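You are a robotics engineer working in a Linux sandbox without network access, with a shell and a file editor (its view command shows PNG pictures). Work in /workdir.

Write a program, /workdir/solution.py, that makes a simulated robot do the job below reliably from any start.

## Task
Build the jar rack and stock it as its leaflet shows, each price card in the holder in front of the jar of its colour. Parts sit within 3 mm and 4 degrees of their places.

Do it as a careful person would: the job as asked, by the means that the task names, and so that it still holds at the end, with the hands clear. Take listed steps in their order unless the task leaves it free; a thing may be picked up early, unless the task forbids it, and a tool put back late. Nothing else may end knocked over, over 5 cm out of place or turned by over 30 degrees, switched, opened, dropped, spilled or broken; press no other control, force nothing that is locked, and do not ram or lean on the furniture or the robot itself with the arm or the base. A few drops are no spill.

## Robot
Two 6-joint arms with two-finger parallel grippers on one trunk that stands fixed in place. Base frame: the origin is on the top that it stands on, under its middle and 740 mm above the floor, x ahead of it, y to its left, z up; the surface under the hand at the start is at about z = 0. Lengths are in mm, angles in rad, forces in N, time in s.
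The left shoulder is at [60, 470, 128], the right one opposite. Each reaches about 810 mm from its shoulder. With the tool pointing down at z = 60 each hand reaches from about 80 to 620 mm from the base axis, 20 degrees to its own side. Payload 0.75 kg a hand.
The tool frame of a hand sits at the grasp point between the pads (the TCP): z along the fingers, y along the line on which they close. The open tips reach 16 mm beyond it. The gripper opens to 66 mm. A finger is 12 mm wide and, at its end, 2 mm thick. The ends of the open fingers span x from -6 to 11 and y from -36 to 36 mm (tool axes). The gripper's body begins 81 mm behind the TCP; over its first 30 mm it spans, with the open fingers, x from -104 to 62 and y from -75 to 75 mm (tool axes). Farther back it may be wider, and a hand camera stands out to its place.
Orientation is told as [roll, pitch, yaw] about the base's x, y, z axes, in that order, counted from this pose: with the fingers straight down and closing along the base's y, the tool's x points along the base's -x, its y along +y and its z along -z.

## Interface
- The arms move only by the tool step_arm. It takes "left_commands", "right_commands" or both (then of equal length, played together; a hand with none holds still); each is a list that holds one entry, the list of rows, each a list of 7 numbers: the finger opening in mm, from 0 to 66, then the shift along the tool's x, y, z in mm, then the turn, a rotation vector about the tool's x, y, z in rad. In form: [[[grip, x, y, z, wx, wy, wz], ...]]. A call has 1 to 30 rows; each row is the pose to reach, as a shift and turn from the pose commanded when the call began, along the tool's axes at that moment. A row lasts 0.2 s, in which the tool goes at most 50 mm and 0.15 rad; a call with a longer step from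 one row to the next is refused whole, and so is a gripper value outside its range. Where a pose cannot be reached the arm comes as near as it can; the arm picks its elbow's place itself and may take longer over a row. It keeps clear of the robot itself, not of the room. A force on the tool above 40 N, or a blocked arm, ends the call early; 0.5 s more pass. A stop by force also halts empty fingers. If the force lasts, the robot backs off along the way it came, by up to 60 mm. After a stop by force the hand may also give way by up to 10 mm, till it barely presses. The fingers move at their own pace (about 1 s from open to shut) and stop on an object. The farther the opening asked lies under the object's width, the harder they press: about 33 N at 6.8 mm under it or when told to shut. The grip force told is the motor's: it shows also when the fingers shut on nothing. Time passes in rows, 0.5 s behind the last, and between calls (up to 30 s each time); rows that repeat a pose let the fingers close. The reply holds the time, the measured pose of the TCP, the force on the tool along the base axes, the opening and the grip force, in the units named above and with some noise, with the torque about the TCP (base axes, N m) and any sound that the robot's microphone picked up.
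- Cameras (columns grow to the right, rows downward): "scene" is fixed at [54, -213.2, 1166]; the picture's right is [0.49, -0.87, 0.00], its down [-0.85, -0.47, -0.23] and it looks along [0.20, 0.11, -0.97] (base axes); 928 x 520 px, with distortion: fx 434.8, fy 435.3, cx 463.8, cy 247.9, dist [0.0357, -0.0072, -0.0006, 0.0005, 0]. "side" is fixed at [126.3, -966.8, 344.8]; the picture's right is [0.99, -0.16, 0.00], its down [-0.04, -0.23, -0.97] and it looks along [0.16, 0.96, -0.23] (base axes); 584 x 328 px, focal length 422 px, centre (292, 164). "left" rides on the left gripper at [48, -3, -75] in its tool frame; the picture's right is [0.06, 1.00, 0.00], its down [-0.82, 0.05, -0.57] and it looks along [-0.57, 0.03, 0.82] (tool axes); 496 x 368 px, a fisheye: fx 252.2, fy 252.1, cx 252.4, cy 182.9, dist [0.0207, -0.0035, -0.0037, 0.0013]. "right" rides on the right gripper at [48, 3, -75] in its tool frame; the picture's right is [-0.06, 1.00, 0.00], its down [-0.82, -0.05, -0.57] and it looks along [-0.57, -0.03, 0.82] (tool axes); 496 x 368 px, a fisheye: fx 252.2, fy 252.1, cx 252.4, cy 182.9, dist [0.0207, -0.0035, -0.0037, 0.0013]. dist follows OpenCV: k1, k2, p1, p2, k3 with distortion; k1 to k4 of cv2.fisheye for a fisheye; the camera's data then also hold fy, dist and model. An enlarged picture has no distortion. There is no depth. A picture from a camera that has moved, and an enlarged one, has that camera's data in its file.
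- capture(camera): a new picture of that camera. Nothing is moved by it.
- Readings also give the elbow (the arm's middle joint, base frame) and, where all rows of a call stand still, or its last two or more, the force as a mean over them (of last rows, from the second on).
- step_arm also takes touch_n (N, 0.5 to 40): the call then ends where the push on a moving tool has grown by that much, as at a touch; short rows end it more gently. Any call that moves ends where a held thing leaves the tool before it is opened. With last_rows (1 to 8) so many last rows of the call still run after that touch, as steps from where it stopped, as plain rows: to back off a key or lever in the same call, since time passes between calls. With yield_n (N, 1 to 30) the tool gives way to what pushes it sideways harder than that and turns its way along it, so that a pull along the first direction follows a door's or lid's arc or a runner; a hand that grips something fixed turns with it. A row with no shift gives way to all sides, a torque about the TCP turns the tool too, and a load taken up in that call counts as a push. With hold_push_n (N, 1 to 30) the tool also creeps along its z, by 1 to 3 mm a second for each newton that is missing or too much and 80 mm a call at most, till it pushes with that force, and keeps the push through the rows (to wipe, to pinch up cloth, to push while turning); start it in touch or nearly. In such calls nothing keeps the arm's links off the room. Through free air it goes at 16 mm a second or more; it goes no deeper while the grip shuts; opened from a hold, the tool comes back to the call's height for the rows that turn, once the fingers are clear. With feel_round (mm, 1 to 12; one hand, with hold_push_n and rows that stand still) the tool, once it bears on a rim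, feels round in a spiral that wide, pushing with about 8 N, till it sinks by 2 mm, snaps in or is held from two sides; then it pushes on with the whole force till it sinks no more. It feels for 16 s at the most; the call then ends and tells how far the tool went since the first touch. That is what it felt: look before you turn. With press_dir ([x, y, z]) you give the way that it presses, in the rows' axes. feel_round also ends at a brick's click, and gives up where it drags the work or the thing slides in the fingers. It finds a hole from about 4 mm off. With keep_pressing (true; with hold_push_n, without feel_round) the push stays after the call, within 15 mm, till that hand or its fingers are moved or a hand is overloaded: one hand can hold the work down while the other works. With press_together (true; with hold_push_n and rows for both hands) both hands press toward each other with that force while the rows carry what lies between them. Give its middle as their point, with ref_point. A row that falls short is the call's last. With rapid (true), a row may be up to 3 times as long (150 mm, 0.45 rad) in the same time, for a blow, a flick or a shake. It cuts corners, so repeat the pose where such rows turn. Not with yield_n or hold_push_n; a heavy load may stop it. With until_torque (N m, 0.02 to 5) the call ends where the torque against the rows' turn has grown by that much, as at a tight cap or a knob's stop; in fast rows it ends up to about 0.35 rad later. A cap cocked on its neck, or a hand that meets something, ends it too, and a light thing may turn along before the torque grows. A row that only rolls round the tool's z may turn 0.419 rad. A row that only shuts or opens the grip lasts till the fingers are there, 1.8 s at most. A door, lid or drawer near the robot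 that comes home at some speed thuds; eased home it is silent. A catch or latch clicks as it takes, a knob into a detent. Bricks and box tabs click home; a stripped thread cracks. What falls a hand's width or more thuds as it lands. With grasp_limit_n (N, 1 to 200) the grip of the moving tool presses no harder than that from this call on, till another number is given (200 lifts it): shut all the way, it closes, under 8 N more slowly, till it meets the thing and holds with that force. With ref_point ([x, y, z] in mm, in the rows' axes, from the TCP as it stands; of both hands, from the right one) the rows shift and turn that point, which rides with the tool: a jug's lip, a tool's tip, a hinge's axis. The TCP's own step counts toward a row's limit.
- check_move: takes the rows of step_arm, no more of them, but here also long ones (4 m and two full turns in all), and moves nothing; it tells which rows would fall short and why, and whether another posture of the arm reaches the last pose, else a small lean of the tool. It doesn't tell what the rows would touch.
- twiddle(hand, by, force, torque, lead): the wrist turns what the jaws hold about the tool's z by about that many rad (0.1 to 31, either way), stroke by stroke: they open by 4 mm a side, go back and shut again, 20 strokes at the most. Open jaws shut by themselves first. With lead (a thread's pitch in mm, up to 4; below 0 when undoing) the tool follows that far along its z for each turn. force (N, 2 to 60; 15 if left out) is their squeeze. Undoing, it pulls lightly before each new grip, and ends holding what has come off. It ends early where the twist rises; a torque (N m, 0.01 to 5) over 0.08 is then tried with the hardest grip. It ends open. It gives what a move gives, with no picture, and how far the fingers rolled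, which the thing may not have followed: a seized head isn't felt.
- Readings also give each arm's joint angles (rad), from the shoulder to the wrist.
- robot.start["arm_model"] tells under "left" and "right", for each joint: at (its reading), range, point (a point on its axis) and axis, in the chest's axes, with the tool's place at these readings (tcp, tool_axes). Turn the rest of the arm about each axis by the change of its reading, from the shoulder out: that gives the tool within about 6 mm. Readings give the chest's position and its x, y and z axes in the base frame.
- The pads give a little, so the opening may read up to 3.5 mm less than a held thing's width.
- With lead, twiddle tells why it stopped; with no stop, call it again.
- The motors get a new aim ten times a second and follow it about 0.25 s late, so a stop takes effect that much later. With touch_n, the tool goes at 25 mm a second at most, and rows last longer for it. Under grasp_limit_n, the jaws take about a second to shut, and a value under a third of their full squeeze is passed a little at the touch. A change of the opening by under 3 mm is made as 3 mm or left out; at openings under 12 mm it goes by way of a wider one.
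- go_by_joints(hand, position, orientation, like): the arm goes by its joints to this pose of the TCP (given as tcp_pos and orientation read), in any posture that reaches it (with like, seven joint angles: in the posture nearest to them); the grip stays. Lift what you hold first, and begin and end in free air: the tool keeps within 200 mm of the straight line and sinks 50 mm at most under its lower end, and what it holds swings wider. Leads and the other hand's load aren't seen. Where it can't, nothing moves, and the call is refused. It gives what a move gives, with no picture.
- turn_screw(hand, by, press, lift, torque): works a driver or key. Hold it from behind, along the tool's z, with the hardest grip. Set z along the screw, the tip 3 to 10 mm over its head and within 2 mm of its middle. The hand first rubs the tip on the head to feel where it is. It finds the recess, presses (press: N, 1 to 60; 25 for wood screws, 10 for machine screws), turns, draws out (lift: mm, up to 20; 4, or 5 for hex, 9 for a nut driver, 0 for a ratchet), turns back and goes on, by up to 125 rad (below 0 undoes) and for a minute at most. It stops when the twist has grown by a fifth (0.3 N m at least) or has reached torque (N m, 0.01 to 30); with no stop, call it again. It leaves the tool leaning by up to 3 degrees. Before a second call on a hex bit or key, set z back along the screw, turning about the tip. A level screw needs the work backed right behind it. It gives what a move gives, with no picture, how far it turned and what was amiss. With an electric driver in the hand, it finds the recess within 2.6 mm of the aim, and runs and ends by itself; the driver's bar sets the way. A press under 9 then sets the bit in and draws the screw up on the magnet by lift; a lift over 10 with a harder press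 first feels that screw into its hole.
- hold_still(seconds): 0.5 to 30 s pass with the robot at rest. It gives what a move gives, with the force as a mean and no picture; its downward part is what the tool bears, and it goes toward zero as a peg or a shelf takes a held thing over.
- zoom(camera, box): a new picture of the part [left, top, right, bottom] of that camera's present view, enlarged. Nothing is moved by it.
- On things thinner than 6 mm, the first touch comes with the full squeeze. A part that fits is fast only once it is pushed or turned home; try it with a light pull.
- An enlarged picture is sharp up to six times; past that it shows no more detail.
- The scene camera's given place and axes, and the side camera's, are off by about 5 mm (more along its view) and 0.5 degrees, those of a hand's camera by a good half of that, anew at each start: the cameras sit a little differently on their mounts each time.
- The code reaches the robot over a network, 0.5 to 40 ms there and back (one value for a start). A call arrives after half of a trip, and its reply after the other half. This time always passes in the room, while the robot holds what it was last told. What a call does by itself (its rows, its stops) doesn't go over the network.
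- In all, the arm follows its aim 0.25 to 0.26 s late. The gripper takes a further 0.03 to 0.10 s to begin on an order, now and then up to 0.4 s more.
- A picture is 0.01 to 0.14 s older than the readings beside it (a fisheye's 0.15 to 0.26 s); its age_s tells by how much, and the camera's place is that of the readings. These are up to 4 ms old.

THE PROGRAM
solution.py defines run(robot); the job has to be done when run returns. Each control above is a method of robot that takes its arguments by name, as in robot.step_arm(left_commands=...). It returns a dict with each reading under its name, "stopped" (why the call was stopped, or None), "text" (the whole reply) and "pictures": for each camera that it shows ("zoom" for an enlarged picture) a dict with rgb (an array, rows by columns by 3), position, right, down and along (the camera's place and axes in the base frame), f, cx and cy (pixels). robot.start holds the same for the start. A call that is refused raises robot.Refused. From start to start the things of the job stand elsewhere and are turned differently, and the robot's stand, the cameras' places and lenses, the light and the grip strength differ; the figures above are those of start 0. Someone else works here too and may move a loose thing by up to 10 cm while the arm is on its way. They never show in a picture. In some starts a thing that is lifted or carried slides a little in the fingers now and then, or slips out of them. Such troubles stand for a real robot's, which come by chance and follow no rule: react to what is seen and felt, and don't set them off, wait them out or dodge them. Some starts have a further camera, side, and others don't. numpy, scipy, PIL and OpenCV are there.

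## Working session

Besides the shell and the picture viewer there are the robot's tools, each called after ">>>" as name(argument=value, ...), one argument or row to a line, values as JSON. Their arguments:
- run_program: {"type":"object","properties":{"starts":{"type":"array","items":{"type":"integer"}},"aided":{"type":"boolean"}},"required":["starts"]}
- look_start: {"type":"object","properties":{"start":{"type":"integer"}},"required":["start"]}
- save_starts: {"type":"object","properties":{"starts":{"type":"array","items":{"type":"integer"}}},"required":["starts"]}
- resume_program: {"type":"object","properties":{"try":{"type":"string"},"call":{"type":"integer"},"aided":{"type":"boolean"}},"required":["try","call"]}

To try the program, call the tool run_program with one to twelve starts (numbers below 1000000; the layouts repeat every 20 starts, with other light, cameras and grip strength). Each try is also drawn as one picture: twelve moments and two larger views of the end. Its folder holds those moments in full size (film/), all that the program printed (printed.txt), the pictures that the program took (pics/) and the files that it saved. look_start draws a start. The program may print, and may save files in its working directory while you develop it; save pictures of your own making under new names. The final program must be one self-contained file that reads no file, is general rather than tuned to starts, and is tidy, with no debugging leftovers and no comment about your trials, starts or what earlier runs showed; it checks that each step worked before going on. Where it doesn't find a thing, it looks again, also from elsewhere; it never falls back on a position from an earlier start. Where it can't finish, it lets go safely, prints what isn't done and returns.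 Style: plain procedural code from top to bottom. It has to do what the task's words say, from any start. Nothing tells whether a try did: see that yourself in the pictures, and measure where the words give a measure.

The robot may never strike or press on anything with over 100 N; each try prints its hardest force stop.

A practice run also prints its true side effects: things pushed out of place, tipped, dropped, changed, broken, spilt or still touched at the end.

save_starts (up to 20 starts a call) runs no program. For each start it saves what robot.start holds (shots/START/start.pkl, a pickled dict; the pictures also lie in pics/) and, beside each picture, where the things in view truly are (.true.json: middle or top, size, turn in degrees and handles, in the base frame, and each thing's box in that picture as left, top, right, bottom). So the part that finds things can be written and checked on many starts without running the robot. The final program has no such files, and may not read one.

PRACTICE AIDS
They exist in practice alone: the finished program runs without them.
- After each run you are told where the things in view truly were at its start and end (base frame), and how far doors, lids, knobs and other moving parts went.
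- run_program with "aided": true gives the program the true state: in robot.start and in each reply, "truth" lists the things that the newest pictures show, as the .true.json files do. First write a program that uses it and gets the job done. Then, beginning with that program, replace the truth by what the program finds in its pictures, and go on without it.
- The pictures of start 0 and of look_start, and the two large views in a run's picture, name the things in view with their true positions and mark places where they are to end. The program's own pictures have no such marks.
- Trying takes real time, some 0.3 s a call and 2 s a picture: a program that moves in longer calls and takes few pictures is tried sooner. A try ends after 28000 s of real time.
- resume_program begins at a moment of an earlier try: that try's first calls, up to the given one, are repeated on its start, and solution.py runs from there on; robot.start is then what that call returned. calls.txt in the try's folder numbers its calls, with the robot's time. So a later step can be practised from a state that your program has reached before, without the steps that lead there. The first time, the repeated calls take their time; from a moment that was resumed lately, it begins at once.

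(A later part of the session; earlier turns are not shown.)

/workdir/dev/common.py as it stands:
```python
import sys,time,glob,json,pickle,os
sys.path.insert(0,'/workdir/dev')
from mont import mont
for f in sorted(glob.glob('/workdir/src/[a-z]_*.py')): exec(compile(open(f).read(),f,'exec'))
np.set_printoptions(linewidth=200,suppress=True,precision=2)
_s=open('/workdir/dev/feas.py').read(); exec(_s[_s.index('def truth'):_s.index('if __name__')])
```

```bash
cd /workdir; cat src/b_see.py; cat src/z_dev.py
```

```text
# ---------------------------------------------------------------- cameras

CAMERAS = {}  # camera -> its lens, its given pose (on the hand, or in the room) and its white balance


def given_pose(picture):
    U, _, Vt = np.linalg.svd(np.c_[picture['right'], picture['down'], picture['along']])
    return pose(picture['position'], U @ Vt)


def lens(picture):
    size = np.array(np.shape(picture['rgb'])[1::-1])
    return dict({key: picture.get(key) for key in ('f', 'cx', 'cy', 'dist', 'model')},
                fy=picture.get('fy', picture['f']), size=size)


def locate_camera(camera):
    mount = CAMERAS[camera]['mount']
    T, J = locate(camera if camera in SIDE else None)
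    block = camera + ' camera' if camera in SIDE else camera
    J[:, AT[block]] = twist(T[:3, :3], (T @ mount)[:3, 3])
    return T @ nudge(STATE[AT[block]], mount[:3, 3]) @ mount, J


def project(view, points):
    p = (points - view['T'][:3, 3]) @ view['T'][:3, :3]
    uv, k = p[..., :2] / np.maximum(p[..., 2:], 1e-3), view['dist']
    if view['model'] == 'fisheye':
        r = norm(p[..., :2], axis=-1, keepdims=True) + 1e-9
        t = np.minimum(np.arctan2(r, p[..., 2:]), 1.5)
        uv = p[..., :2] / r * t * np.polyval([*k[::-1], 1], t * t)
    elif k is not None:
        r2, mixed = np.minimum((uv * uv).sum(-1, keepdims=True), 3), np.array([k[3], k[2]])
        uv = uv * (np.polyval([k[4], k[1], k[0], 1], r2) + 2 * (uv @ mixed)[..., None]) + r2 * mixed
    return uv * [view['f'], view['fy']] + [view['cx'] - 0.5, view['cy'] - 0.5]


def balance(camera, rgb):
    """Sets a camera's white balance so that the bulk of the picture comes out grey."""
    pixels = np.reshape(rgb, (-1, 3))[::7].astype(float)
    pixels = pixels[(pixels.mean(1) > np.median(pixels)) & (pixels.max(1) < 250)]
    tint = np.median(pixels / pixels.mean(1, keepdims=True), axis=0)
    CAMERAS[camera]['gain'] = np.float32([0.97, 1, 1.03] / tint)


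def make_view(camera, picture):
    given = (ARMS[camera]['read'] if camera in SIDE else np.eye(4)) @ CAMERAS[camera]['mount']
    image = cv2.GaussianBlur(np.float32(picture['rgb']), (0, 0), 0.7) * CAMERAS[camera]['gain']
    view = dict(lens(picture), camera=camera, image=image, swing=inv(given) @ given_pose(picture))
    view['T'] = locate_camera(camera)[0] @ view['swing']
    return view


def snap(robot, camera, points=None, border=12):
    """A new picture: the whole view, or an enlargement round the points."""
    if points is not None:
        view = dict(CAMERAS[camera], T=locate_camera(camera)[0])
        uv, size = project(view, points), view['size']
        low, high = (uv.min(0) - border).clip(0, size), (uv.max(0) + border).clip(0, size)
        aspect = size / size[0] if camera == 'scene' else np.ones(2)
        half = aspect * max(((high - low) / aspect).max(), size[0] / 6) / 2
        if (half < size / 2).all():
            middle = ((low + high) / 2).clip(half, size - half)
            reply = robot.zoom(camera=camera, box=np.r_[middle - half, middle + half].tolist())
            return make_view(camera, reply['pictures']['zoom'])
    return make_view(camera, robot.capture(camera=camera)['pictures'][camera])


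# ---------------------------------------------------------------- edges

def chroma(rgb):
    r, g, b = rgb[..., 0], rgb[..., 1], rgb[..., 2]
    return (r - (g + b) / 2 + 0.866j * (g - b)) / (r + g + b + 15)


HUES = chroma(np.array(list(COLOURS.values()), float))
BRIGHTNESS = np.array([2] * len(COLOURS) + list(GREYS.values()))


def likeness(chromas, material):
    """How well colours match a coloured material, from 0 to 1."""
    ratio = chromas / HUES[material]
    strength = np.abs(ratio)
    match = np.clip((strength - 0.4) / 0.3, 0, 1) * np.clip((0.5 - np.abs(np.angle(ratio))) / 0.25, 0, 1)
    return match * np.where(material == MATERIALS.index('wood'), np.clip((2.2 - strength) / 0.4, 0, 1), 1)


def cast(S, T, eye, rays):
    """Where rays first meet a shape (in lengths of the ray), and on which plane."""
    eye, rays = (eye - T[:3, 3]) @ T[:3, :3], rays @ T[:3, :3] + 1e-12
    depth, plane = np.full(len(rays), np.inf), np.zeros(len(rays), int)
    crossings = (S['bounds'][:, None] - eye) / rays
    k = np.flatnonzero(crossings.min(0).max(1).clip(0) <= crossings.max(0).min(1))
    if len(k):
        slope = np.float32(rays[k] @ S['normal'].T) + np.float32(1e-12)
        t = np.float32(S['offset'] - S['normal'] @ eye) / slope
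        inward = np.where(slope < 0, t, -np.inf)
        enter = np.maximum.reduceat(inward, S['first'], 1)
        enter[(enter > np.minimum.reduceat(np.where(slope > 0, t, np.inf), S['first'], 1)) | (enter < 0)] = np.inf
        depth[k] = enter.min(1)
        plane[k] = np.where(S['piece'] == enter.argmin(1)[:, None], inward, -np.inf).argmax(1)
    return depth, plane


def hidden(eye, points, middles, radii):
    """Which of the points lie behind one of the balls."""
    clear = norm(middles - eye, axis=1) > radii + 10
    middles, radii, reach = middles[clear] - eye, radii[clear], norm(points - eye, axis=1)[:, None]
    along = (points - eye) @ middles.T / reach
    return (((middles ** 2).sum(1) - along ** 2 < (radii + 2) ** 2) & (along > 0) & (along < reach + radii)).any(1)


def outline(view, names, spacing=6, arms=None):
    """Points on the edges of the named things that the view should show, with what lies on each side."""
    eye, poses, found = view['T'][:3, 3], {name: where(name) for name in THINGS}, []
    for body, name in enumerate(names):
        S, T = SHAPES[name], poses[name]
        sight = S['point'] - (eye - T[:3, 3]) @ T[:3, :3]
        front1, front2 = (sight * S['face1']).sum(1) < 0, (sight * S['face2']).sum(1) < 0
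        crease = front1 & front2 & (np.abs((S['face1'] - S['face2']) @ T[2, :3]) > 0.5)
        k = np.flatnonzero(((front1 != front2) | crease) & (S['paint'] != MATERIALS.index('glass')))
        scale = view['f'] * norm(np.cross(sight[k], S['tangent'][k]), axis=1) / (sight[k] ** 2).sum(1)
        k = k[(S['rank'][k] < 1.5 * scale / spacing) & (S['inset'][k] * scale > 1.5)]
        found.append((np.full(len(k), body), apply(T, S['point'][k]), S['tangent'][k] @ T[:3, :3].T,
                      S['paint'][k], S['edge'][k] + 1000 * body))
    body, X, tangent, paint, edge = map(np.concatenate, zip(*found))
    uv = project(view, X)
    k = (uv > 4).all(1) & (uv < view['size'] - 5).all(1) & ((X - eye) @ view['T'][:3, 2] > 15)
    for middles, radii in arms or map(present_balls, SIDE):
        k[k] = ~hidden(eye, X[k], middles, radii)
    body, X, tangent, paint, edge, uv = (a[k] for a in (body, X, tangent, paint, edge, uv))
    n, reach = len(X), norm(X - eye, axis=1)
    across = np.cross(X - eye, tangent)
    across *= (1.3 * reach / view['f'] / norm(across, axis=1))[:, None]
    rays = np.vstack([X - across, X + across]) - eye
    depth, facing, hit = np.full(2 * n, np.inf), np.ones(2 * n), np.full(2 * n, -1)
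    sides = np.full(2 * n, MATERIALS.index('table'))
    for name, T in poses.items():
        S = SHAPES[name]
        t, plane = cast(S, T, eye, rays)
        k = t < depth
        depth[k], facing[k] = t[k], S['normal'][plane[k]] @ T[2, :3]
        sides[k], hit[k] = S['material'][S['piece'][plane[k]]], names.index(name) if name in names else -1
    beyond, slack = (depth.reshape(2, n) - 1) * reach, np.maximum(2, 5 * reach / view['f'])
    sides, hit, facing = sides.reshape(2, n), hit.reshape(2, n), facing.reshape(2, n) - 0.6 * (beyond > slack + 1)
    own = (hit == body) & (np.abs(beyond) < 3 * slack) & (sides == paint)
    k = own.any(0) & (beyond.min(0) > -slack)
    k &= ((sides[0] != sides[1]) | (np.abs(facing[0] - facing[1]) > 0.5)) & (sides != MATERIALS.index('glass')).all(0)
    A = np.stack([project(view, X[k] + 0.05 * axis) - uv[k] for axis in np.eye(3)], -1) / 0.05
    normal = np.einsum('nij,nj->ni', A, tangent[k])[:, ::-1] * [1, -1]
    normal *= (np.sign(np.einsum('ni,nij,nj->n', normal, A, across[k])) / norm(normal, axis=1))[:, None]
    _, same, count = np.unique(edge[k], return_inverse=True, return_counts=True)
    return dict(body=body[k], point=X[k], uv=uv[k], normal=normal, slope=np.einsum('ni,nij->nj', normal, A),
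                sides=sides[:, k], facing=facing[:, k], scale=view['f'] / reach[k], mates=count[same],
                outward=own[0, k] - 1. * own[1, k], telling=np.where(sides[0, k] == sides[1, k], 0.2, 1))


def edge_peaks(view, edges, reach):
    """The places and qualities of fitting edges in the picture, along each point's normal."""
    line = edges['uv'][:, None] + np.arange(-reach - 3, reach + 4)[:, None] * edges['normal'][:, None]
    along = edges['normal'][:, None, ::-1] * [1, -1]
    rgb = sum(cv2.remap(view['image'], np.float32(line + s * along), None, cv2.INTER_LINEAR,
                        borderMode=cv2.BORDER_REPLICATE) for s in (-1.2, 0, 1.2)) / 3
    sides, chromas, step = edges['sides'][..., None], chroma(rgb), rgb[:, 4:-2] - rgb[:, 2:-4]
    first, second = (likeness(chromas, m % len(HUES)) * (m < len(HUES)) for m in sides)
    same, plain = sides[0] == sides[1], (sides >= len(HUES)).all(0)
    rise = np.where(same, np.diff(edges['facing'], axis=0).T, BRIGHTNESS[sides[1]] - BRIGHTNESS[sides[0]])
    size = np.where(same | plain, (step.mean(2) * np.sign(rise)).clip(0), norm(step, axis=2) / 1.73)
    before, after = np.s_[:, :-6], np.s_[:, 6:]
    grey = np.clip((0.2 - np.abs(chromas)) / 0.06, 0, 1)
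    uniform = np.where(plain, grey, first)
    change = np.maximum((first[before] - first[after]) * np.where(sides[1] < len(HUES), 1, 0.3 + 0.7 * grey[after]),
                        (second[after] - second[before]) * np.where(sides[0] < len(HUES), 1, 0.3 + 0.7 * grey[before]))
    trust = np.where(same | plain, np.minimum(uniform[before], uniform[after]), np.clip(1.5 * change, 0, 1))
    strength = (size * trust / (rgb.mean((1, 2))[:, None] + 25))[:, 1:-1]
    left, centre, right = size[:, :-2], size[:, 1:-1], size[:, 2:]
    peak = (centre >= left) & (centre > right) & (strength > 0.025)
    place = np.arange(1 - reach, reach) + 0.5 * (left - right) / np.minimum(left - 2 * centre + right, -1e-6)
    return place * peak, strength / (strength + 0.08) * peak


def edge_rows(edges, names, camera_J, L):
    """How far each edge point moves along its normal, in pixels, with the whitened state of the
    filter, and as each thing seems to swell a little by blur and glare."""
    rows, J = np.c_[np.cross(edges['point'], edges['slope']), edges['slope']], np.zeros((len(edges['body']), len(STATE)))
    for body in np.unique(edges['body']):
        J[edges['body'] == body] = rows[edges['body'] == body] @ (locate(names[body])[1] - camera_J)
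    swell = edges['outward'] * np.hypot(0.4, 0.2 * edges['scale'])
    return np.c_[J @ L, swell[:, None] * (edges['body'][:, None] == np.arange(len(names)))]


def edge_weights(edges):
    return 1 / (0.6 + (0.12 + (0.22 * edges['scale']) ** 2) * edges['mates'] / 2)


def root(covariance):
    values, vectors = np.linalg.eigh(covariance)
    return vectors * np.sqrt(values.clip(1e-14))


def search(G, here, spread, quality, telling):
    """The state near here under which most edge points meet an edge, bred from random tries."""
    reach, k = (quality.shape[1] + 1) // 2, RANDOM.permutation(len(G))[:350]
    spread, best = spread * (norm(G, axis=0) * spread > 0.7 * np.sqrt(len(G))), here[None]
    gaps = np.abs(np.arange(2 * reach - 1) - np.arange(-12, 13)[:, None]).clip(0, 2 * reach - 2)
    for scale in (1, 0.6, 0.4, 0.25, 0.15, 0.08, 0.04):
        fading = np.exp(-0.5 * (np.arange(-12, 13) / (1.5 + scale * reach / 16)) ** 2)
        smooth = (np.float32(quality[k] * telling[k, None])[:, gaps] * np.float32(fading[:, None])).max(1)
        a, b, c = best[RANDOM.integers(len(best), size=(3, 1200))]
        steps = RANDOM.normal(0, scale * spread, a.shape) * RANDOM.uniform(scale > 0.9, 1.2, (len(a), 1))
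        tries = np.vstack([best, a + (b - c) * RANDOM.uniform(-1, 1, (len(a), 1)).clip(0) + steps])
        at = np.clip(np.rint((tries - here) @ G[k].T).astype(int) + reach - 1, 0, 2 * reach - 2)
        score = smooth[np.arange(len(k)), at].sum(1) / telling[k].sum() - 0.002 * (tries ** 2).sum(1)
        best = tries[np.argsort(-score)[:8 + int(60 * scale)]]
    return best[:4].mean(0)


def fit(view, names):
    """Moves the state so that the things' edges meet the picture. Gives the new covariance and,
    for each thing, the share of its edge points that were met and their number."""
    start, L, white = STATE.copy(), root(COVARIANCE), np.zeros(len(STATE))
    for narrowing in 0.35 ** np.arange(5):
        T, camera_J = locate_camera(view['camera'])
        view['T'] = T @ view['swing']
        edges = outline(view, names)
        n = len(edges['body'])
        if n < 6:
            STATE[:] = start
            return COVARIANCE.copy(), {name: (0, 0) for name in names}
        G = edge_rows(edges, names, camera_J, L)
        sizes, V = np.linalg.eigh(G.T @ G / n)
        V = V[:, sizes > min(1e-4, sizes[-3])]
        G, V = G @ V, V[:len(STATE)]
        here = V.T @ white
        reach = int(np.clip(3 + 2.5 * narrowing * np.percentile(norm(G, axis=1), 85), 5, 80))
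        place, quality = edge_peaks(view, edges, reach)
        z = search(G, here, narrowing, quality, edges['telling']) if reach > 8 else here
        for sigma in np.geomspace(max(2, reach / 8), 1, 8):
            odds = quality * np.exp(-0.5 * ((place - (G @ (z - here))[:, None]) / sigma) ** 2)
            total = odds.sum(1) + 1e-9
            offset = (odds * place).sum(1) / total
            scatter = (odds * (place - offset[:, None]) ** 2).sum(1) / total
            met = total / (total + 0.05) / (1 + scatter / (0.25 * sigma ** 2 + 0.2))
            weighted = G.T * met * edge_weights(edges)
            information = weighted @ G + np.eye(len(z))
            z = np.linalg.solve(information, weighted @ (offset + G @ here))
        white = V @ z
        STATE[:] = start + L @ white
        if reach <= 8 and np.abs(G @ (z - here)).max() < 2.5:
            break
    view.update(edges=edges, met=met)  # dev
    telling = edges['telling'] * (edges['body'] == np.arange(len(names))[:, None])
    shares = dict(zip(names, zip(telling @ met / (telling.sum(1) + 1e-9), telling.sum(1))))
    return COVARIANCE - L @ V @ (np.eye(len(z)) - inv(information)) @ V.T @ L.T, shares


def absorb(view, names=None, least=0.4):
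    """Feeds a picture to the filter, leaving out things that are not where they should be."""
    names, start, shares = list(names or THINGS), STATE.copy(), {}
    dump(names)  # dev
    while names:
        covariance, latest = fit(view, names)
        shares.update(latest)
        amiss = [name for name in names if latest[name][1] > 0 and latest[name][0] < least]
        if sum(latest[name][1] * latest[name][0] for name in amiss) < 3:
            COVARIANCE[:] = covariance
            break
        STATE[:] = start
        names = [name for name in names if name not in amiss]
    trace(view, shares)  # dev
    return shares


# ---------------------------------------------------------------- finding things on the table

GRID = np.stack(np.meshgrid(np.arange(-40, 760, 3.), np.arange(-780, 720, 3.), [0.], indexing='ij'), -1)[:, :, 0]


def covered(view, hulls):
    """A mask of the pixels that the arms and the convex hulls of some sets of points take up."""
    mask = np.zeros(view['size'][::-1], np.uint8)
    feet = (np.array([shoulder(hand) * [1, 1, 0] for hand in SIDE]), np.full(2, 85.))
    for middle, radius in zip(*map(np.concatenate, zip(feet, *map(present_balls, SIDE)))):
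        if (middle - view['T'][:3, 3]) @ view['T'][:3, 2] > radius + 40:
            size = (radius + 4) * view['f'] / norm(middle - view['T'][:3, 3])
            cv2.circle(mask, project(view, middle).clip(-1e4, 1e4).astype(int).tolist(), int(size), 1, -1)
    for hull in hulls:
        cv2.fillConvexPoly(mask, cv2.convexHull(np.int32(project(view, hull).clip(-1e4, 1e4) + 0.5)), 1)
    return mask


def matching(rgb, known, materials):
    """How well the known pixels match the first of the materials, or less so one of the others."""
    if materials[0] in GREYS:
        light = np.log(rgb.mean(2) + 5)
        light = (light - np.median(light[known])) / (0.3 if materials[0] == 'white' else -0.45)
        return np.float32(light.clip(-0.5, 1) * (np.abs(chroma(rgb)) < 0.12) * known)
    likenesses = [likeness(chroma(rgb), MATERIALS.index(m)) * (1 if m == materials[0] else 0.6) for m in materials]
    return np.float32(np.max(likenesses, 0) * known)


def patches(view, without, left, materials, length, width, height, count=4):
    """The best places and turns (up to a half turn) of a rectangle of these materials at this height,
    no farther left than given."""
    points = GRID + UP * height
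    uv = project(view, points)
    rgb = cv2.remap(view['image'], np.float32(uv), None, cv2.INTER_LINEAR)
    known = (uv > 0).all(2) & (uv < view['size'] - 1).all(2) & ((GRID[..., 0] < 575 - 45 * ('white' in materials)) | (GRID[..., 1] > -70))
    known &= GRID[..., 1] < left + 270 * (materials[0] in GREYS)
    others = [name for name in THINGS if name not in without and (materials[0] in GREYS or kind(name) not in ('base', 'shelf'))]
    known &= cv2.remap(covered(view, map(hull_of, others)), np.float32(uv), None, cv2.INTER_NEAREST) == 0
    match, found = matching(rgb, known, materials), []
    inner, outer = (np.rint(np.array([width, length]) / 3).astype(int) + rim for rim in (0, 8))
    for yaw in np.arange(0, np.pi, 8 / max(length, width)) if length != width else [0]:
        c, s, middle = np.cos(yaw), np.sin(yaw), np.array(match.shape[::-1]) / 2
        M = np.array([[c, s], [-s, c]])
        M = np.c_[M, middle - M @ [285, 285]]
        turned = cv2.warpAffine(match, M, (570, 570), flags=cv2.INTER_LINEAR | cv2.WARP_INVERSE_MAP)
        inside, whole = (cv2.boxFilter(turned, -1, size.tolist(), normalize=False) for size in (inner, outer))
        score = inside / inner.prod() - 0.8 * (whole - inside) / (outer.prod() - inner.prod())
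        for _ in range(count):
            _, best, _, at = cv2.minMaxLoc(score)
            cv2.circle(score, at, int(max(length, width) / 8) + 4, -1, -1)
            found.append((best, *(GRID[0, 0, :2] + 3 * (M @ [*at, 1])[::-1]), yaw))
    kept = []
    for best, x, y, yaw in sorted(found, reverse=True):
        if best > 0.15 and all(np.hypot(x - k[1], y - k[2]) > 0.5 * max(width, 50) + 0.1 * length for k in kept):
            kept.append((best, x, y, yaw))
    return kept[:count]


def stain(view, name, near):
    """The pixels of the patch that has a part's colour and size and belongs to no other thing, near
    a place. Also gives the pixels that tell nothing, and how many pixels there are to a mm."""
    S, scale = SHAPES[name], view['f'] / norm(near - view['T'][:3, 3])
    material = S['material'][0]
    alike = [apply(where(other), corners(low - 2, high + 2)) for other in THINGS if other != name
             for low, high, its in zip(*map(SHAPES[other].get, ('low', 'high', 'material'))) if its == material]
    leaflet = apply(LEAFLET[1], corners(*LEAFLET[0]['bounds']))
    unknown = covered(view, alike + [leaflet[leaflet[:, 2] > -1]]) > 0
    mask = np.uint8(matching(view['image'], ~unknown, [MATERIALS[material]]) > (0.05 if material < len(HUES) else 0.5))
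    mask = cv2.morphologyEx(mask, cv2.MORPH_CLOSE, np.ones((int(6 * scale) | 1,) * 2))
    count, labels, stats, middles = cv2.connectedComponentsWithStats(cv2.morphologyEx(mask, cv2.MORPH_OPEN, np.ones((3, 3))))
    size = np.sort(np.ptp(S['bounds'], axis=0))[1:] * scale
    ratio = stats[:, cv2.CC_STAT_AREA] / (0.5 * size.prod())
    score = np.minimum(ratio, 2 / ratio).clip(0, 1) * np.exp(-norm(middles - project(view, near), axis=1) / scale / 300)
    best = score[1:].argmax() + 1 if count > 1 else 0
    if not best or score[best] < 0.06:
        return None
    return np.isin(labels, 1 + np.flatnonzero(norm(middles[1:] - middles[best], axis=1) < 0.6 * size[1])), unknown, scale


def sight_line(view, pixels, near):
    """The point on the line of sight through the middle of some pixels that lies as high as a given one."""
    middle, point = np.argwhere(pixels).mean(0)[::-1], np.array(near, float)
    for _ in range(8):
        slope = project(view, point + np.eye(3)[:2]) - project(view, point)
        point[:2] += np.linalg.solve(slope.T, middle - project(view, point)).clip(-80, 80)
    return point


def free_poses(views, stains, name, near):
    """Poses of any tilt in which a part fills its patches in the views, the best first."""
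    S = SHAPES[name]
    points = RANDOM.uniform(*S['bounds'], (6000, 3))
    points = points[(np.maximum.reduceat(points @ S['normal'].T - S['offset'], S['first'], 1) < 0).any(1)][:110]
    middle, size, targets = points.mean(0), np.ptp(S['bounds'], axis=0).max(), []
    for view, (pixels, unknown, scale) in zip(views, stains):
        samples = RANDOM.choice(np.argwhere(pixels)[:, ::-1], 60) / scale
        targets.append((view, scale, cv2.distanceTransform(np.uint8(~pixels & ~unknown), cv2.DIST_L2, 3) / scale, np.float32(samples)))

    def misfits(T):
        X = apply(T, points - middle)
        total = (-2 - X[..., 2].min(1)).clip(0)
        for view, scale, gaps, samples in targets:
            uv = project(view, X).clip(0, view['size'] - 1)
            total += gaps[uv[..., 1].astype(int), uv[..., 0].astype(int)].clip(0, size / 4).mean(1)
            total += cdist(uv.reshape(-1, 2) / scale, samples).reshape(len(T), -1, 60).min(1).clip(size / 25, size / 4).mean(1)
        return total

    def tries(count, angle, shift):
        T = shifted(np.tile(np.eye(4), (count, 1, 1)), RANDOM.normal(0, shift, (count, 3)))
        T[:, :3, :3] = Rotation.from_rotvec(RANDOM.normal(0, angle, (count, 3))).as_matrix()
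        return T

    heights = np.array([sight_line(views[-1], stains[-1][0], near * [1, 1, 0] + UP * z) for z in range(0, 200, 5)])
    middles = np.argwhere(stains[0][0]).mean(0)[::-1]
    start = heights[norm(project(views[0], heights) - middles, axis=1).argmin() if len(views) > 1 else 3]
    T = shifted(tries(1500, 2.5, size / 20), start)
    T = T[np.argsort(misfits(T))[:40]]
    for scale in np.geomspace(1, 0.06, 24):
        changes = tries(16 * len(T), 0.3 * scale, (4 + size / 15) * scale).reshape(len(T), 16, 4, 4)
        changes[:, 0] = np.eye(4)
        changes[..., :3, :3], changes[..., :3, 3] = changes[..., :3, :3] @ T[:, None, :3, :3], changes[..., :3, 3] + T[:, None, :3, 3]
        cost = misfits(changes.reshape(-1, 4, 4)).reshape(len(T), 16)
        T = changes[range(len(T)), cost.argmin(1)]
    kept = []
    for candidate in T[np.argsort(cost.min(1))]:
        axes = np.s_[:3, 2:3] if kind(name) == 'jar' else np.s_[:3, :3]
        if all(norm((candidate - other)[axes]) > 0.4 for other in kept):
            kept.append(candidate)
    return [T @ pose(-middle) for T in kept[:6]]


# ---- dev only
import time, pickle, os, traceback
np.set_printoptions(linewidth=200, suppress=True, precision=1)
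DEV = dict(t0=time.time(), n=0, calls=0, file=None, pics=True, steer=[], truth=[])


def log(*a):
    text = '%4d %4.0f ' % (DEV['calls'], time.time() - DEV['t0']) + ' '.join('%.2f' % x if isinstance(x, float) else str(x) for x in a)
    print(text, file=DEV['file'], flush=True)


def trace(view, shares):
    DEV['n'] += 1
    DEV['last'] = view
    log('   pic', DEV['n'], view['camera'], 'f%.0f' % view['f'], ' '.join('%s %.2f/%.0f' % (k.replace('stand', 'st').replace(' ', ''), *v) for k, v in shares.items() if v[1] > 3))
    if DEV['pics']:
        im = view['image'][:, :, ::-1]
        im = np.ascontiguousarray(np.clip(im * (240 / max(120, np.percentile(im, 99.5))), 0, 255).astype('uint8'))
        if 'edges' in view:
            for u, m in zip(view['edges']['uv'], view['met']):
                cv2.circle(im, np.round(u).astype(int).tolist(), 1, (0, 255, 0) if m > 0.3 else (0, 0, 255), -1)
        cv2.imwrite('v%03d.jpg' % DEV['n'], im)


def trace_stains(views, stains, name, near, guesses):
    pickle.dump((STATE, COVARIANCE, THINGS, ARMS, CAMERAS, views, name, near, guesses), open('f%04d.pkl' % DEV['calls'], 'wb'))


def trace_fit(view, name):
    before = STATE.copy(), RANDOM.bit_generator.state
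    trace(view, fit(view, [name])[1])
    STATE[:] = before[0]


def dump(names):
    pickle.dump((STATE, np.float32(COVARIANCE), THINGS, ARMS, CAMERAS, names, DEV['calls']), open('s%03d.pkl' % (DEV['n'] + 1), 'wb'))


def trace_steer(hand, Q, aims, sense=None):
    if Q is not None:
        DEV['steer'].append([hand, ARMS[hand]['q'], np.array(Q)[-2:], np.array(aims)[-1], sense, held_by(hand), DEV['calls']])
    else:
        DEV['steer'][-1] += [ARMS[hand]['q'], aims]


def trace_move(hand, reply, count):
    head = reply['text'].split('time_s')[0].strip()
    extra = [l for l in reply['text'].split('\n') if not l.startswith(('left_', 'right_', 'time_s', 'chest')) and 'joints allow' not in l and 'stops so far' not in l]
    if reply['stopped'] or extra:
        log('   move', hand, count, reply['stopped'], extra)


class Counted:
    def __init__(self, robot):
        self.robot, self.start, self.Refused = robot, robot.start, robot.Refused

    def __getattr__(self, key):
        def call(**kw):
            DEV['calls'] += 1
            t0 = time.time()
            reply = getattr(self.robot, key)(**kw)
            if reply.get('truth') and (not DEV['truth'] or DEV['truth'][-1][2] != reply['truth']):
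                DEV['truth'].append((DEV['calls'], DEV['n'] + 1, reply['truth']))
            DEV['real'] = DEV.get('real', 0) + time.time() - t0
            return reply
        return call


def checkpoint(robot, step):
    reply = note(robot.hold_still(seconds=0.5))
    pickle.dump((STATE, COVARIANCE, THINGS, ARMS, CAMERAS, DEV['calls'], DEV['n'], step, TAKEN_FROM, NEIGHBOUR, LOST), open('ck%04d.pkl' % DEV['calls'], 'wb'))
    log('CHECKPOINT')
    DEV['steps'] = DEV.get('steps', 0) + 1
    if DEV['steps'] > STEPS_MAX:
        raise RuntimeError('enough')


def resume(robot):
    if not RESUME:
        return False
    a, b, c, d, e, DEV['calls'], DEV['n'], DEV['step'], f, NEIGHBOUR[:], *g = pickle.loads(RESUME)
    LOST.update(*g)
    TAKEN_FROM.update(f)
    STATE[:], COVARIANCE[:] = a, b
    THINGS.update(c), ARMS.update(d), CAMERAS.update(e)
    [arm.setdefault('style', 'panel') for arm in ARMS.values()]
    return True


real_check_load = check_load


def check_load(hand, name, drift=CREEPING):
    seen = DEV.setdefault('loads', {})
    seen[name] = seen.get(name, 0) + 1
    if (DEV['drops'].get(name, 0) - 1) % 3 + 1 == seen[name] and name in DEV['drops']:
        if DEV['drops'][name] == 4:
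            T = where(hand)
            if kind(name) == 'jar':
                options = [shifted(nudge(np.r_[T[:3, 1] * s, 0, 0, 0], T[:3, 3]) @ T, -UP * 0) for s in (0.8, -0.8)]
            else:
                options = [shifted(T, where(name)[:3, 1] * s) for s in (-75,)]
            glide(DEV['robot'], hand, max(options, key=lambda T: solve(hand, T)[1][0] * 100 + clearance(hand, solve(hand, T)[0], 50, scenery([name]))[0]))
            if kind(name) != 'jar':
                glide(DEV['robot'], hand, shifted(where(hand), -UP * 35))
        log('SCRIPTED DROP', name, seen[name], where(name)[:3, 3])
        grip(DEV['robot'], hand, min(66, ARMS[hand]['gap'] + 12))
        if kind(name) != 'card':
            grip(DEV['robot'], hand, ARMS[hand]['opening'])
        drop(hand)
    real_check_load(hand, name, drift)


DROPS = None
STEPS_MAX = 99
RESUME = None
real_run = run


def run(robot):
    DEV['file'] = open('log.txt', 'w')
    DEV['robot'], DEV['drops'] = Counted(robot), DROPS if isinstance(DROPS, dict) else {}
    if isinstance(DROPS, list):
        r = np.random.default_rng(int(abs(np.sum(robot.start['left_tcp_pos'])) * 10))
        DEV['drops'] = {str(r.choice([n for n in SEATS if kind(n) in group])): int(r.choice(ways)) for group, ways in DROPS}
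        log('DROPS', DEV['drops'])
    try:
        real_run(DEV['robot'])
    except Exception:
        log(traceback.format_exc())
        print(traceback.format_exc().strip().split('\n')[-1])
    pickle.dump((STATE, COVARIANCE, THINGS, ARMS, CAMERAS), open('end.pkl', 'wb'))
    pickle.dump(DEV['steer'], open('steer.pkl', 'wb'))
    pickle.dump(DEV['truth'], open('truth.pkl', 'wb'))
    log('END', 'robot %.0f s, cpu %.0f s' % (DEV.get('real', 0), time.process_time()))
```

```bash
cd /workdir; cat src/e_look.py; cat dev/tf2.py; cat dev/rp.py
```

```text
# ---------------------------------------------------------------- looking

ON_TABLE = np.array([0.002, 0.002, 0.04, 6, 6, 0.2])
ON_TABLE_DRIFT = np.array([0, 0, 0.01, 1.5, 1.5, 0])
SLID = np.array([0.015, 0.1, 0.015, 5, 0.6, 5])
SEATED = {'panel': (0.002, 0.008, 0.002, 0.25, 0.25, 0.15), 'shelf': (0.004, 0.002, 0.004, 0.6, 0.6, 0.2),
          'sign': (0.03, 0.002, 0.004, 0.7, 0.6, 0.3), 'card': (0.06, 0.01, 0.01, 0.5, 0.4, 0.2),
          'jar': (0.01, 0.01, 0.01, 0.9, 0.9, 0.2)}
FOOTPRINT = {'base': (['dark'], 290, 170, 18), 'shelf': (['white'], 280, 58, 8),
             'panel stand': (['wood', 'orange'], 120, 165, 15), 'sign stand': (['wood'], 140, 44, 15),
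             'card stand': (['wood', *SWEETS], 205, 70, 12)}
FOOTPRINT.update({jar: ([colour], 36, 36, 58) for colour, jar in zip(SWEETS, JARS)})
BASE_STRIP = (['orange'], 220, 6, 17)
CONTENTS = {'panel stand': {'panel 1': flat(-35, 0, 10), 'panel 2': flat(35, 0, 10)}, 'sign stand': {'sign': flat(0, 0, 8)}}
CARD_PLACES = [flat(x, y, 8) for y in (-22.3, 22.3) for x in (-68, 0, 68)]


def family(name):
    return [name] + [member for child, thing in THINGS.items() if thing['parent'] == name for member in family(child)]


def carrier(name):
    """The thing on the table, or in a hand, that a thing rides on."""
    parent = THINGS[name]['parent']
    return carrier(parent) if parent in THINGS else name


def unsettle(name, share=1.):
    """Allows for a thing, and all that it rests on, to have shifted a little."""
    parent = THINGS[name]['parent']
    if parent is None:
        loosen(name, share * ON_TABLE_DRIFT * [1, 1, kind(name) != 'jar', 1, 1, 1])
    elif parent not in SIDE:
        relax(name, THINGS[name]['sigma'], np.sqrt(1 - share ** 2 / 2))
        unsettle(parent, share)


def agreement(pictures, names):
    """The share of the things' edge points that the pictures have met, and their number."""
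    share, count = np.array([shares.get(name, (0, 0)) for shares in pictures for name in names]).T
    return share @ count / (count.sum() + 1e-9), count.sum()


def try_guesses(views, name, guesses, least=0.38):
    """Fits a thing from each guess (its parent, pose and spread) and keeps the one that meets the
    pictures best. Returns whether any of them fits."""
    before, results = (STATE.copy(), COVARIANCE.copy(), dict(THINGS)), []
    for guess in guesses:
        put(name, *guess)
        seen = []
        for view in views:
            COVARIANCE[:], shares = fit(view, family(name))
            seen.append(shares)
        results.append((*agreement(seen, family(name)), STATE.copy(), COVARIANCE.copy(), dict(THINGS)))
        STATE[:], COVARIANCE[:] = before[:2]
        THINGS.update(before[2])
    share, count = np.array([result[:2] for result in results]).T
    score = share * count / (0.7 * count + 0.3 * count.max() + 3) * [1.06 if guess[0] in THINGS else 1 for guess in guesses]
    log('find', name, *['%.2f/%.0f' % result[:2] for result in results])  # dev
    if score.max() < least:
        return False
    STATE[:], COVARIANCE[:], things = results[score.argmax()][2:]
    THINGS.update(things)
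    return True


def find_in(robot, view, name, left):
    """Looks for a thing that stands upright on the table, first in the view and then enlarged.
    One that was found before is also looked for all round its last place."""
    spread, last = ON_TABLE * [1, 1, kind(name) != 'jar', 1, 1, 1], where(name)
    places = [(*patch, 0) for patch in patches(view, family(name), left, *FOOTPRINT.get(name) or FOOTPRINT[kind(name)])]
    if name == 'base':
        places += [(*patch, 79.3) for patch in patches(view, family(name), left, *BASE_STRIP)]
    for _, x, y, yaw, offset in sorted(places, reverse=True):
        poses = [flat(x, y, 0, yaw + half) @ flat(0, offset) for half in (0, np.pi)]
        if name in ('sign stand', 'card stand') or kind(name) == 'jar':
            poses = [max(poses, key=lambda T: T[:3, 1] @ T[:3, 3])]
        around = apply(np.array(poses), SHAPES[name]['hull']).reshape(-1, 3)
        close = snap(robot, view['camera'], np.vstack([around, around + UP * (190 if name == 'panel stand' else 20)]))
        if try_guesses([close], name, [(None, T, spread) for T in poses]):
            return True
    if last[2, 3] < -100 or kind(name) in ('shelf', 'jar'):
        return False
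    poses = [shifted(last, (x, y, 0)) for x, y in itertools.product(range(-80, 81, 40), repeat=2)]
    close = snap(robot, view['camera'], apply(np.array(poses), SHAPES[name]['hull']).reshape(-1, 3))
    return try_guesses([close], name, [(None, T, spread * [1, 1, 3, 2.5, 2.5, 1]) for T in poses], 0.5)


def overview(robot, number):
    """A picture of the table: by the scene camera with the arms turned aside in one of three ways,
    or by a hand's camera over one of six places."""
    for hand in SIDE:
        park(robot, hand, (1.1, 0.2, 1.9)[number] if number < 3 else 1.1)
    if number < 3:
        return snap(robot, 'scene')
    hand = list(SIDE)[number % 2]
    x, y = ((280, 300), (300, 50), (330, 520))[number // 2 % 3]
    Q = viewpoints(hand, np.array([x, -SIDE[hand] * y, 0]), 360, 440, 1500)
    cameras = links(hand, Q)[:, 5] @ CAMERAS[hand]['mount']
    travel(robot, hand, links(hand, Q[cameras[:, 2, 3].argmax()])[0, 5])
    return snap(robot, hand)


def survey(robot, names):
    """Finds things on the table, and returns those that are not to be seen from anywhere."""
    missing = list(names)
    for name in missing:
        if name not in THINGS:
            put(name, None, flat(0, 0, -500), ON_TABLE)
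            for part, local in CONTENTS.get(name, {}).items():
                put(part, name, local, 1.5 * np.array(SEATED[kind(part)]))
    for number in range(9):
        if missing:
            try:
                view = overview(robot, number)
            except NoWay:
                continue
            missing = [name for name in missing if not find_in(robot, view, name, 410 if number < 2 else 540)]
    NEIGHBOUR[1, 3] = max(NEIGHBOUR[1, 3], hull_of(*THINGS)[:, 1].max() + 40)
    return missing


def unpin():
    """Lets the scene camera and all that it has found shift together, till the hands have looked."""
    for axis in (3, 4):
        k = [AT[name].start + axis for name in BLOCKS if name == 'scene' or name in THINGS and not THINGS[name]['parent']]
        COVARIANCE[np.ix_(k, k)] += 100


def viewpoints(hand, target, nearest, farthest, count=400, others=None):
    """Reachable and free joint angles from which the hand's camera faces the target."""
    T = spin(2, RANDOM.uniform(0, 2 * np.pi, count)) @ spin(1, RANDOM.uniform(-1.0, 0.6, count))
    T = T @ spin(0, RANDOM.normal(0, 0.3, count)) @ pose(R=HAND_DOWN)
    sight = CAMERAS[hand]['mount'][:3, 3] + RANDOM.uniform(nearest, farthest, (count, 1)) * [-0.45, 0, 0.89]
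    T = shifted(T, target - np.einsum('nij,nj->ni', T[:, :3, :3], sight))
    Q, ok = solve(hand, T)
    Q = Q[ok & (np.minimum(Q - LOW, HIGH - Q).min(1) > 0.08)][:120]
    if len(Q):
        Q = Q[clearance(hand, Q, 66, scenery(), other=others or present_balls(OTHER[hand]), floor=70) > 35]
    return Q


def calibrate(robot, hand):
    """Learns an arm's errors from pictures of the things, taken in widely different postures."""
    names = sorted(THINGS, key=lambda name: norm(where(name)[:3, 3] - shoulder(hand) - [250, SIDE[hand] * 200, 0]))
    targets = [where(name)[:3, 3] for name in ('base', 'sign stand', names[0], names[4]) if name in THINGS]
    Q = np.vstack([viewpoints(hand, target, 300, 420) for target in targets])
    Q = Q[links(hand, Q)[:, 5, 2, 3] > 210]
    chosen = [Q[norm(Q - np.median(Q, 0), axis=1).argmin()]]
    for _ in range(6):
        chosen.append(Q[cdist(Q * [1, 1, 1, 1, 1, 0.5], np.array(chosen) * [1, 1, 1, 1, 1, 0.5]).min(1).argmax()])
    grip(robot, hand, 66)
    for i, q in enumerate(chosen[:1] + sorted(chosen[1:], key=lambda q: q[5])):
        try:
            travel(robot, hand, links(hand, q)[0, 5])
        except Setback:
            continue
        picture = robot.capture(camera=hand)['pictures'][hand]
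        if i == 0:
            balance(hand, picture['rgb'])
        absorb(make_view(hand, picture))
    park(robot, hand)


def read_cards(robot, name):
    """Tells which card stands in which place of their stand, by a picture from the front."""
    stand = where(name)
    hand = min(SIDE, key=lambda hand: norm(stand[:3, 3] - shoulder(hand)))
    Q = viewpoints(hand, stand[:3, 3], 200, 300, 1500)
    sights = apply(inv(stand), (links(hand, Q)[:, 5] @ CAMERAS[hand]['mount'])[:, :3, 3])
    travel(robot, hand, links(hand, Q[norm(sights - RANDOM.normal([0, -170, 180], 20), axis=1).argmin()])[0, 5])
    view = snap(robot, hand, np.vstack([hull_of(name), hull_of(name) + UP * 30]))
    if absorb(view, [name])[name][0] < 0.3:
        raise Setback('the card stand is not where it was')
    face = np.array([(x, -0.8, z) for x in np.arange(-21, 22, 3) for z in (26, 29, 32)])
    uv = project(view, apply(where(name) @ np.array(CARD_PLACES), face))
    faces = chroma(cv2.remap(view['image'], np.float32(uv), None, cv2.INTER_LINEAR)).mean(1)
    match = np.cos(np.angle(faces / HUES[[MATERIALS.index(colour) for colour in SWEETS], None])) * np.abs(faces).clip(0, 0.12)
    order = max(itertools.permutations(range(6)), key=lambda order: match[range(6), order].sum())
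    log('cards', order, match[range(6), order] / 0.12)  # dev
    if (match[range(6), order] < 0.035).sum() > 1:
        raise Setback('the cards cannot be told apart')
    for card, place in zip(CARDS, order):
        put(card, name, CARD_PLACES[place], 1.3 * np.array(SEATED['card']))
    absorb(view, family(name))


def spread_rows(name, reference):
    """How the corners of a thing move with the filter's state, seen from the reference."""
    (T, J), (frame, reference_J) = locate(name), locate(reference)
    low, high = SHAPES[name]['bounds']
    points = apply(T, corners(low, high * [1, 1, 0.3 if THINGS[name]['parent'] in SIDE else 1]))
    return np.vstack([np.c_[np.cross(point, frame[:3, :3].T), frame[:3, :3].T] for point in points]) @ (J - reference_J)


def doubt(rows, covariance):
    return np.sqrt(np.einsum('ij,jk,ik->i', rows, covariance, rows, optimize=True).reshape(-1, 3).mean(0)) * [1, 1, 0.6]


def best_viewpoint(hand, name, reference, others, staying):
    """The joint angles from which a picture would tell most about a thing's place on the reference.
    The doubt that would be left where the hand is now is weighed by a factor of its own."""
    arm, rows, L = ARMS[hand], spread_rows(name, reference), root(COVARIANCE)
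    names = list({name, *(family(reference) if reference in THINGS else ())})
    target, present, results = hull_of(name).mean(0), dict(arm), []
    for q in [arm['q'], *viewpoints(hand, target, 170, 480, 800, others)[:24]]:
        arm.update(q=q, gap=66)
        T, J = locate_camera(hand)
        view = dict(CAMERAS[hand], T=T)
        view.update({key: 2 * view[key] for key in ('f', 'fy', 'cx', 'cy', 'size')})
        edges = outline(view, names, 10)
        G = edge_rows(edges, names, J, L)
        information = G.T * (0.6 * edge_weights(edges) * edges['telling']) @ G + np.eye(G.shape[1])
        left = norm(doubt(rows @ L, inv(information)[:len(L), :len(L)]))
        results.append((left * (1 if results else staying), len(results), q))
    arm.update(present)
    return min(results)[2]


def follow(view, name):
    """Where a held part does not meet a picture, tries whether it has sunk or turned in the fingers."""
    hand, before = THINGS[name]['parent'], STATE.copy()
    T, sight = where(hand), (where(hand) - view['T'])[:3, 3]
    if WIDTH[ARMS[hand]['style']] < 10 and abs(sight @ T[:3, 1]) < 0.3 * norm(sight):
        return
    share, count = fit(view, [name])[1][name]
    STATE[:] = before
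    if share > 0.62 or count < 10:
        return
    changes = [(3, 0), (12, 0), (22, 0)] + [(5, angle) for angle in (-0.45, -0.2, 0.2, 0.45) if kind(name) != 'jar']
    poses = [nudge(np.r_[0, angle, 0, -sunk * T[2, :3] * [1, 0, 1]], UP * 7) @ inv(T) @ where(name) for sunk, angle in changes]
    if try_guesses([view], name, [(hand, local, SLID) for local in poses], max(share + 0.15, 0.5)):
        print('The %s has slid in the fingers.' % name)
        log('SLID', view['camera'], share, THINGS[name]['local'][:3, 3], STATE[AT[name]][:3] / DEG, STATE[AT[name]][3:])  # dev
        loosen(name, SLID / 3)


def look_at(robot, camera, name, around=25):
    """Takes a picture of a thing and its surroundings, if the camera can see enough of it."""
    view = dict(CAMERAS[camera], T=locate_camera(camera)[0])
    view.update({key: 4 * view[key] for key in ('f', 'fy', 'cx', 'cy', 'size')})
    points = outline(view, [name], 4)['point']
    if len(points) < 4:
        return {}
    view = snap(robot, camera, (points[:, None] + around * corners((-1, -1, -1.5), (1, 1, 0.3))).reshape(-1, 3), 4)
    if THINGS[name]['parent'] in SIDE:
        follow(view, name)
    return absorb(view)


def inspect(robot, name, reference, within, helper=None, others=None):
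    """Looks at a thing until its place on the reference is known well enough, if need be from
    a new viewpoint of the helping hand. Returns what each picture has met."""
    seen = [look_at(robot, camera, name) for camera in (*SIDE, 'scene')]
    for _ in range(2 if helper else 0):
        share, count = agreement(seen, [name])
        if doubt(spread_rows(name, reference), COVARIANCE).max() < within and share > 0.45:
            break
        q = best_viewpoint(helper, name, reference, others, 0.8 if share > 0.45 else 100)
        if norm(q - ARMS[helper]['q']) < 1e-6:
            break
        try:
            travel(robot, helper, links(helper, q)[0, 5])
        except NoWay:
            continue
        if ARMS[helper]['opening'] < 66:
            grip(robot, helper, 66)
        seen += [look_at(robot, camera, name) for camera in (helper, 'scene')]
    log('inspect', name, np.round(agreement(seen, [name]), 1).tolist(), doubt(spread_rows(name, reference), COVARIANCE))  # dev
    return seen
from rp import *
def log(*a): pass
ims=[]
for f in sys.argv[1:]:
    f=sorted(glob.glob('/workdir/runs/'+f))[0]
    a=pickle.load(open(f,'rb'))
    STATE[:],COVARIANCE[:]=a[0],a[1]; THINGS.clear(); THINGS.update(a[2]); ARMS.update(a[3]); CAMERAS.update(a[4])
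    views,name,near=a[5:8]
    if views[0]['camera']=='scene': views=views[::-1]
    stains=[(v,p) for v in views for p in [stain(v,name,near)] if p]
    t=time.time()
    g=(a[8] if len(a)>8 else [])+[(None,T,ASTRAY) for T in (free_poses(*zip(*stains),name,near) if stains else [])]
    ok=bool(g) and try_guesses(views,name,g,0.45)
    if ok and not THINGS[name]['parent']: try_guesses(views,name,[(None,T,ASTRAY) for T in twins(views,name,flat(*near[:2]))],0)
    T=where(name); print(f[14:],ok,len(stains),THINGS[name]['parent'],apply(T,SHAPES[name]['bounds'].mean(0)[None])[0].round(),T[:3,2],'%.0fs'%(time.time()-t))
    for v in views:
        im=overlay({k:x for k,x in v.items() if k!='edges'})
        U=project(v,apply(T,SHAPES[name]['point'][::4]))
        for u in U: cv2.circle(im,u.astype(int).tolist(),1,(0,255,0),-1)
        h=min(im.shape[:2]); c=int(np.clip(U[:,0].mean()-h/2,0,im.shape[1]-h))
        ims.append(cv2.resize(im[:h,c:c+h],(380,380)))
mont(ims,4,out='/workdir/pics/a.png')
from common import *
def log(*a): print(*a)
def trace(*a): pass
def dump(*a): pass
def load_pic(run,i):
    f=glob.glob(f'/workdir/runs/{run}/pics/%03d_*.png'%i)[0]; p=json.load(open(f[:-3]+'json')) if os.path.exists(f[:-3]+'json') else {}
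    return p,cv2.imread(f)[:,:,::-1]
def load_state(f):
    a=pickle.load(open('/workdir/runs/'+f,'rb')); STATE[:],COVARIANCE[:]=a[:2]
    for d,s in zip((THINGS,ARMS,CAMERAS),a[2:5]): d.clear(); d.update(s)
    return a
def overlay(view,z=1,crop=False):
    im=view['image'][:,:,::-1]; im=np.ascontiguousarray(np.clip(im*(240/max(120,np.percentile(im,99.5))),0,255).astype('uint8'))
    im=cv2.resize(im,None,fx=z,fy=z,interpolation=cv2.INTER_CUBIC)
    if 'edges' in view:
        U=(view['edges']['uv']+.5)*z-.5
        for u,m in zip(U,view['met']): cv2.circle(im,np.round(u).astype(int).tolist(),1,(0,255,0) if m>0.3 else (0,0,255),-1)
        if crop and len(U):
            a=(U.min(0)-25).clip(0).astype(int); b=(U.max(0)+25).astype(int); im=im[a[1]:b[1],a[0]:b[0]]
    return im
_PF={}
def pic_files(run):
    if run not in _PF:
        calls=[int(l.split()[0]) for l in open(f'/workdir/runs/{run}/calls.txt') if l.split() and l.split()[-1] in('zoom','capture')]
        fs=[f for f in sorted(glob.glob(f'/workdir/runs/{run}/pics/*.png'),key=lambda f:int(os.path.basename(f).split('_')[0])) if not os.path.basename(f).startswith('000')]
        assert len(calls)==len(fs),(len(calls),len(fs))
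        _PF[run]=dict(zip(calls,fs))
    return _PF[run]
def pic_log(run):
    return [(int(l.split()[3]),l.split()[4],float(l.split()[5][1:]),l) for l in open(f'/workdir/runs/{run}/log.txt') if l.split()[2:3]==['pic']]
def get_view(run,n,camera):
    a=load_state(f'{run}/s%03d.pkl'%n); f=pic_files(run)[a[6]]
    p=json.load(open(f[:-3]+'json')); p['rgb']=cv2.imread(f)[:,:,::-1]
    return make_view(camera,p)
```

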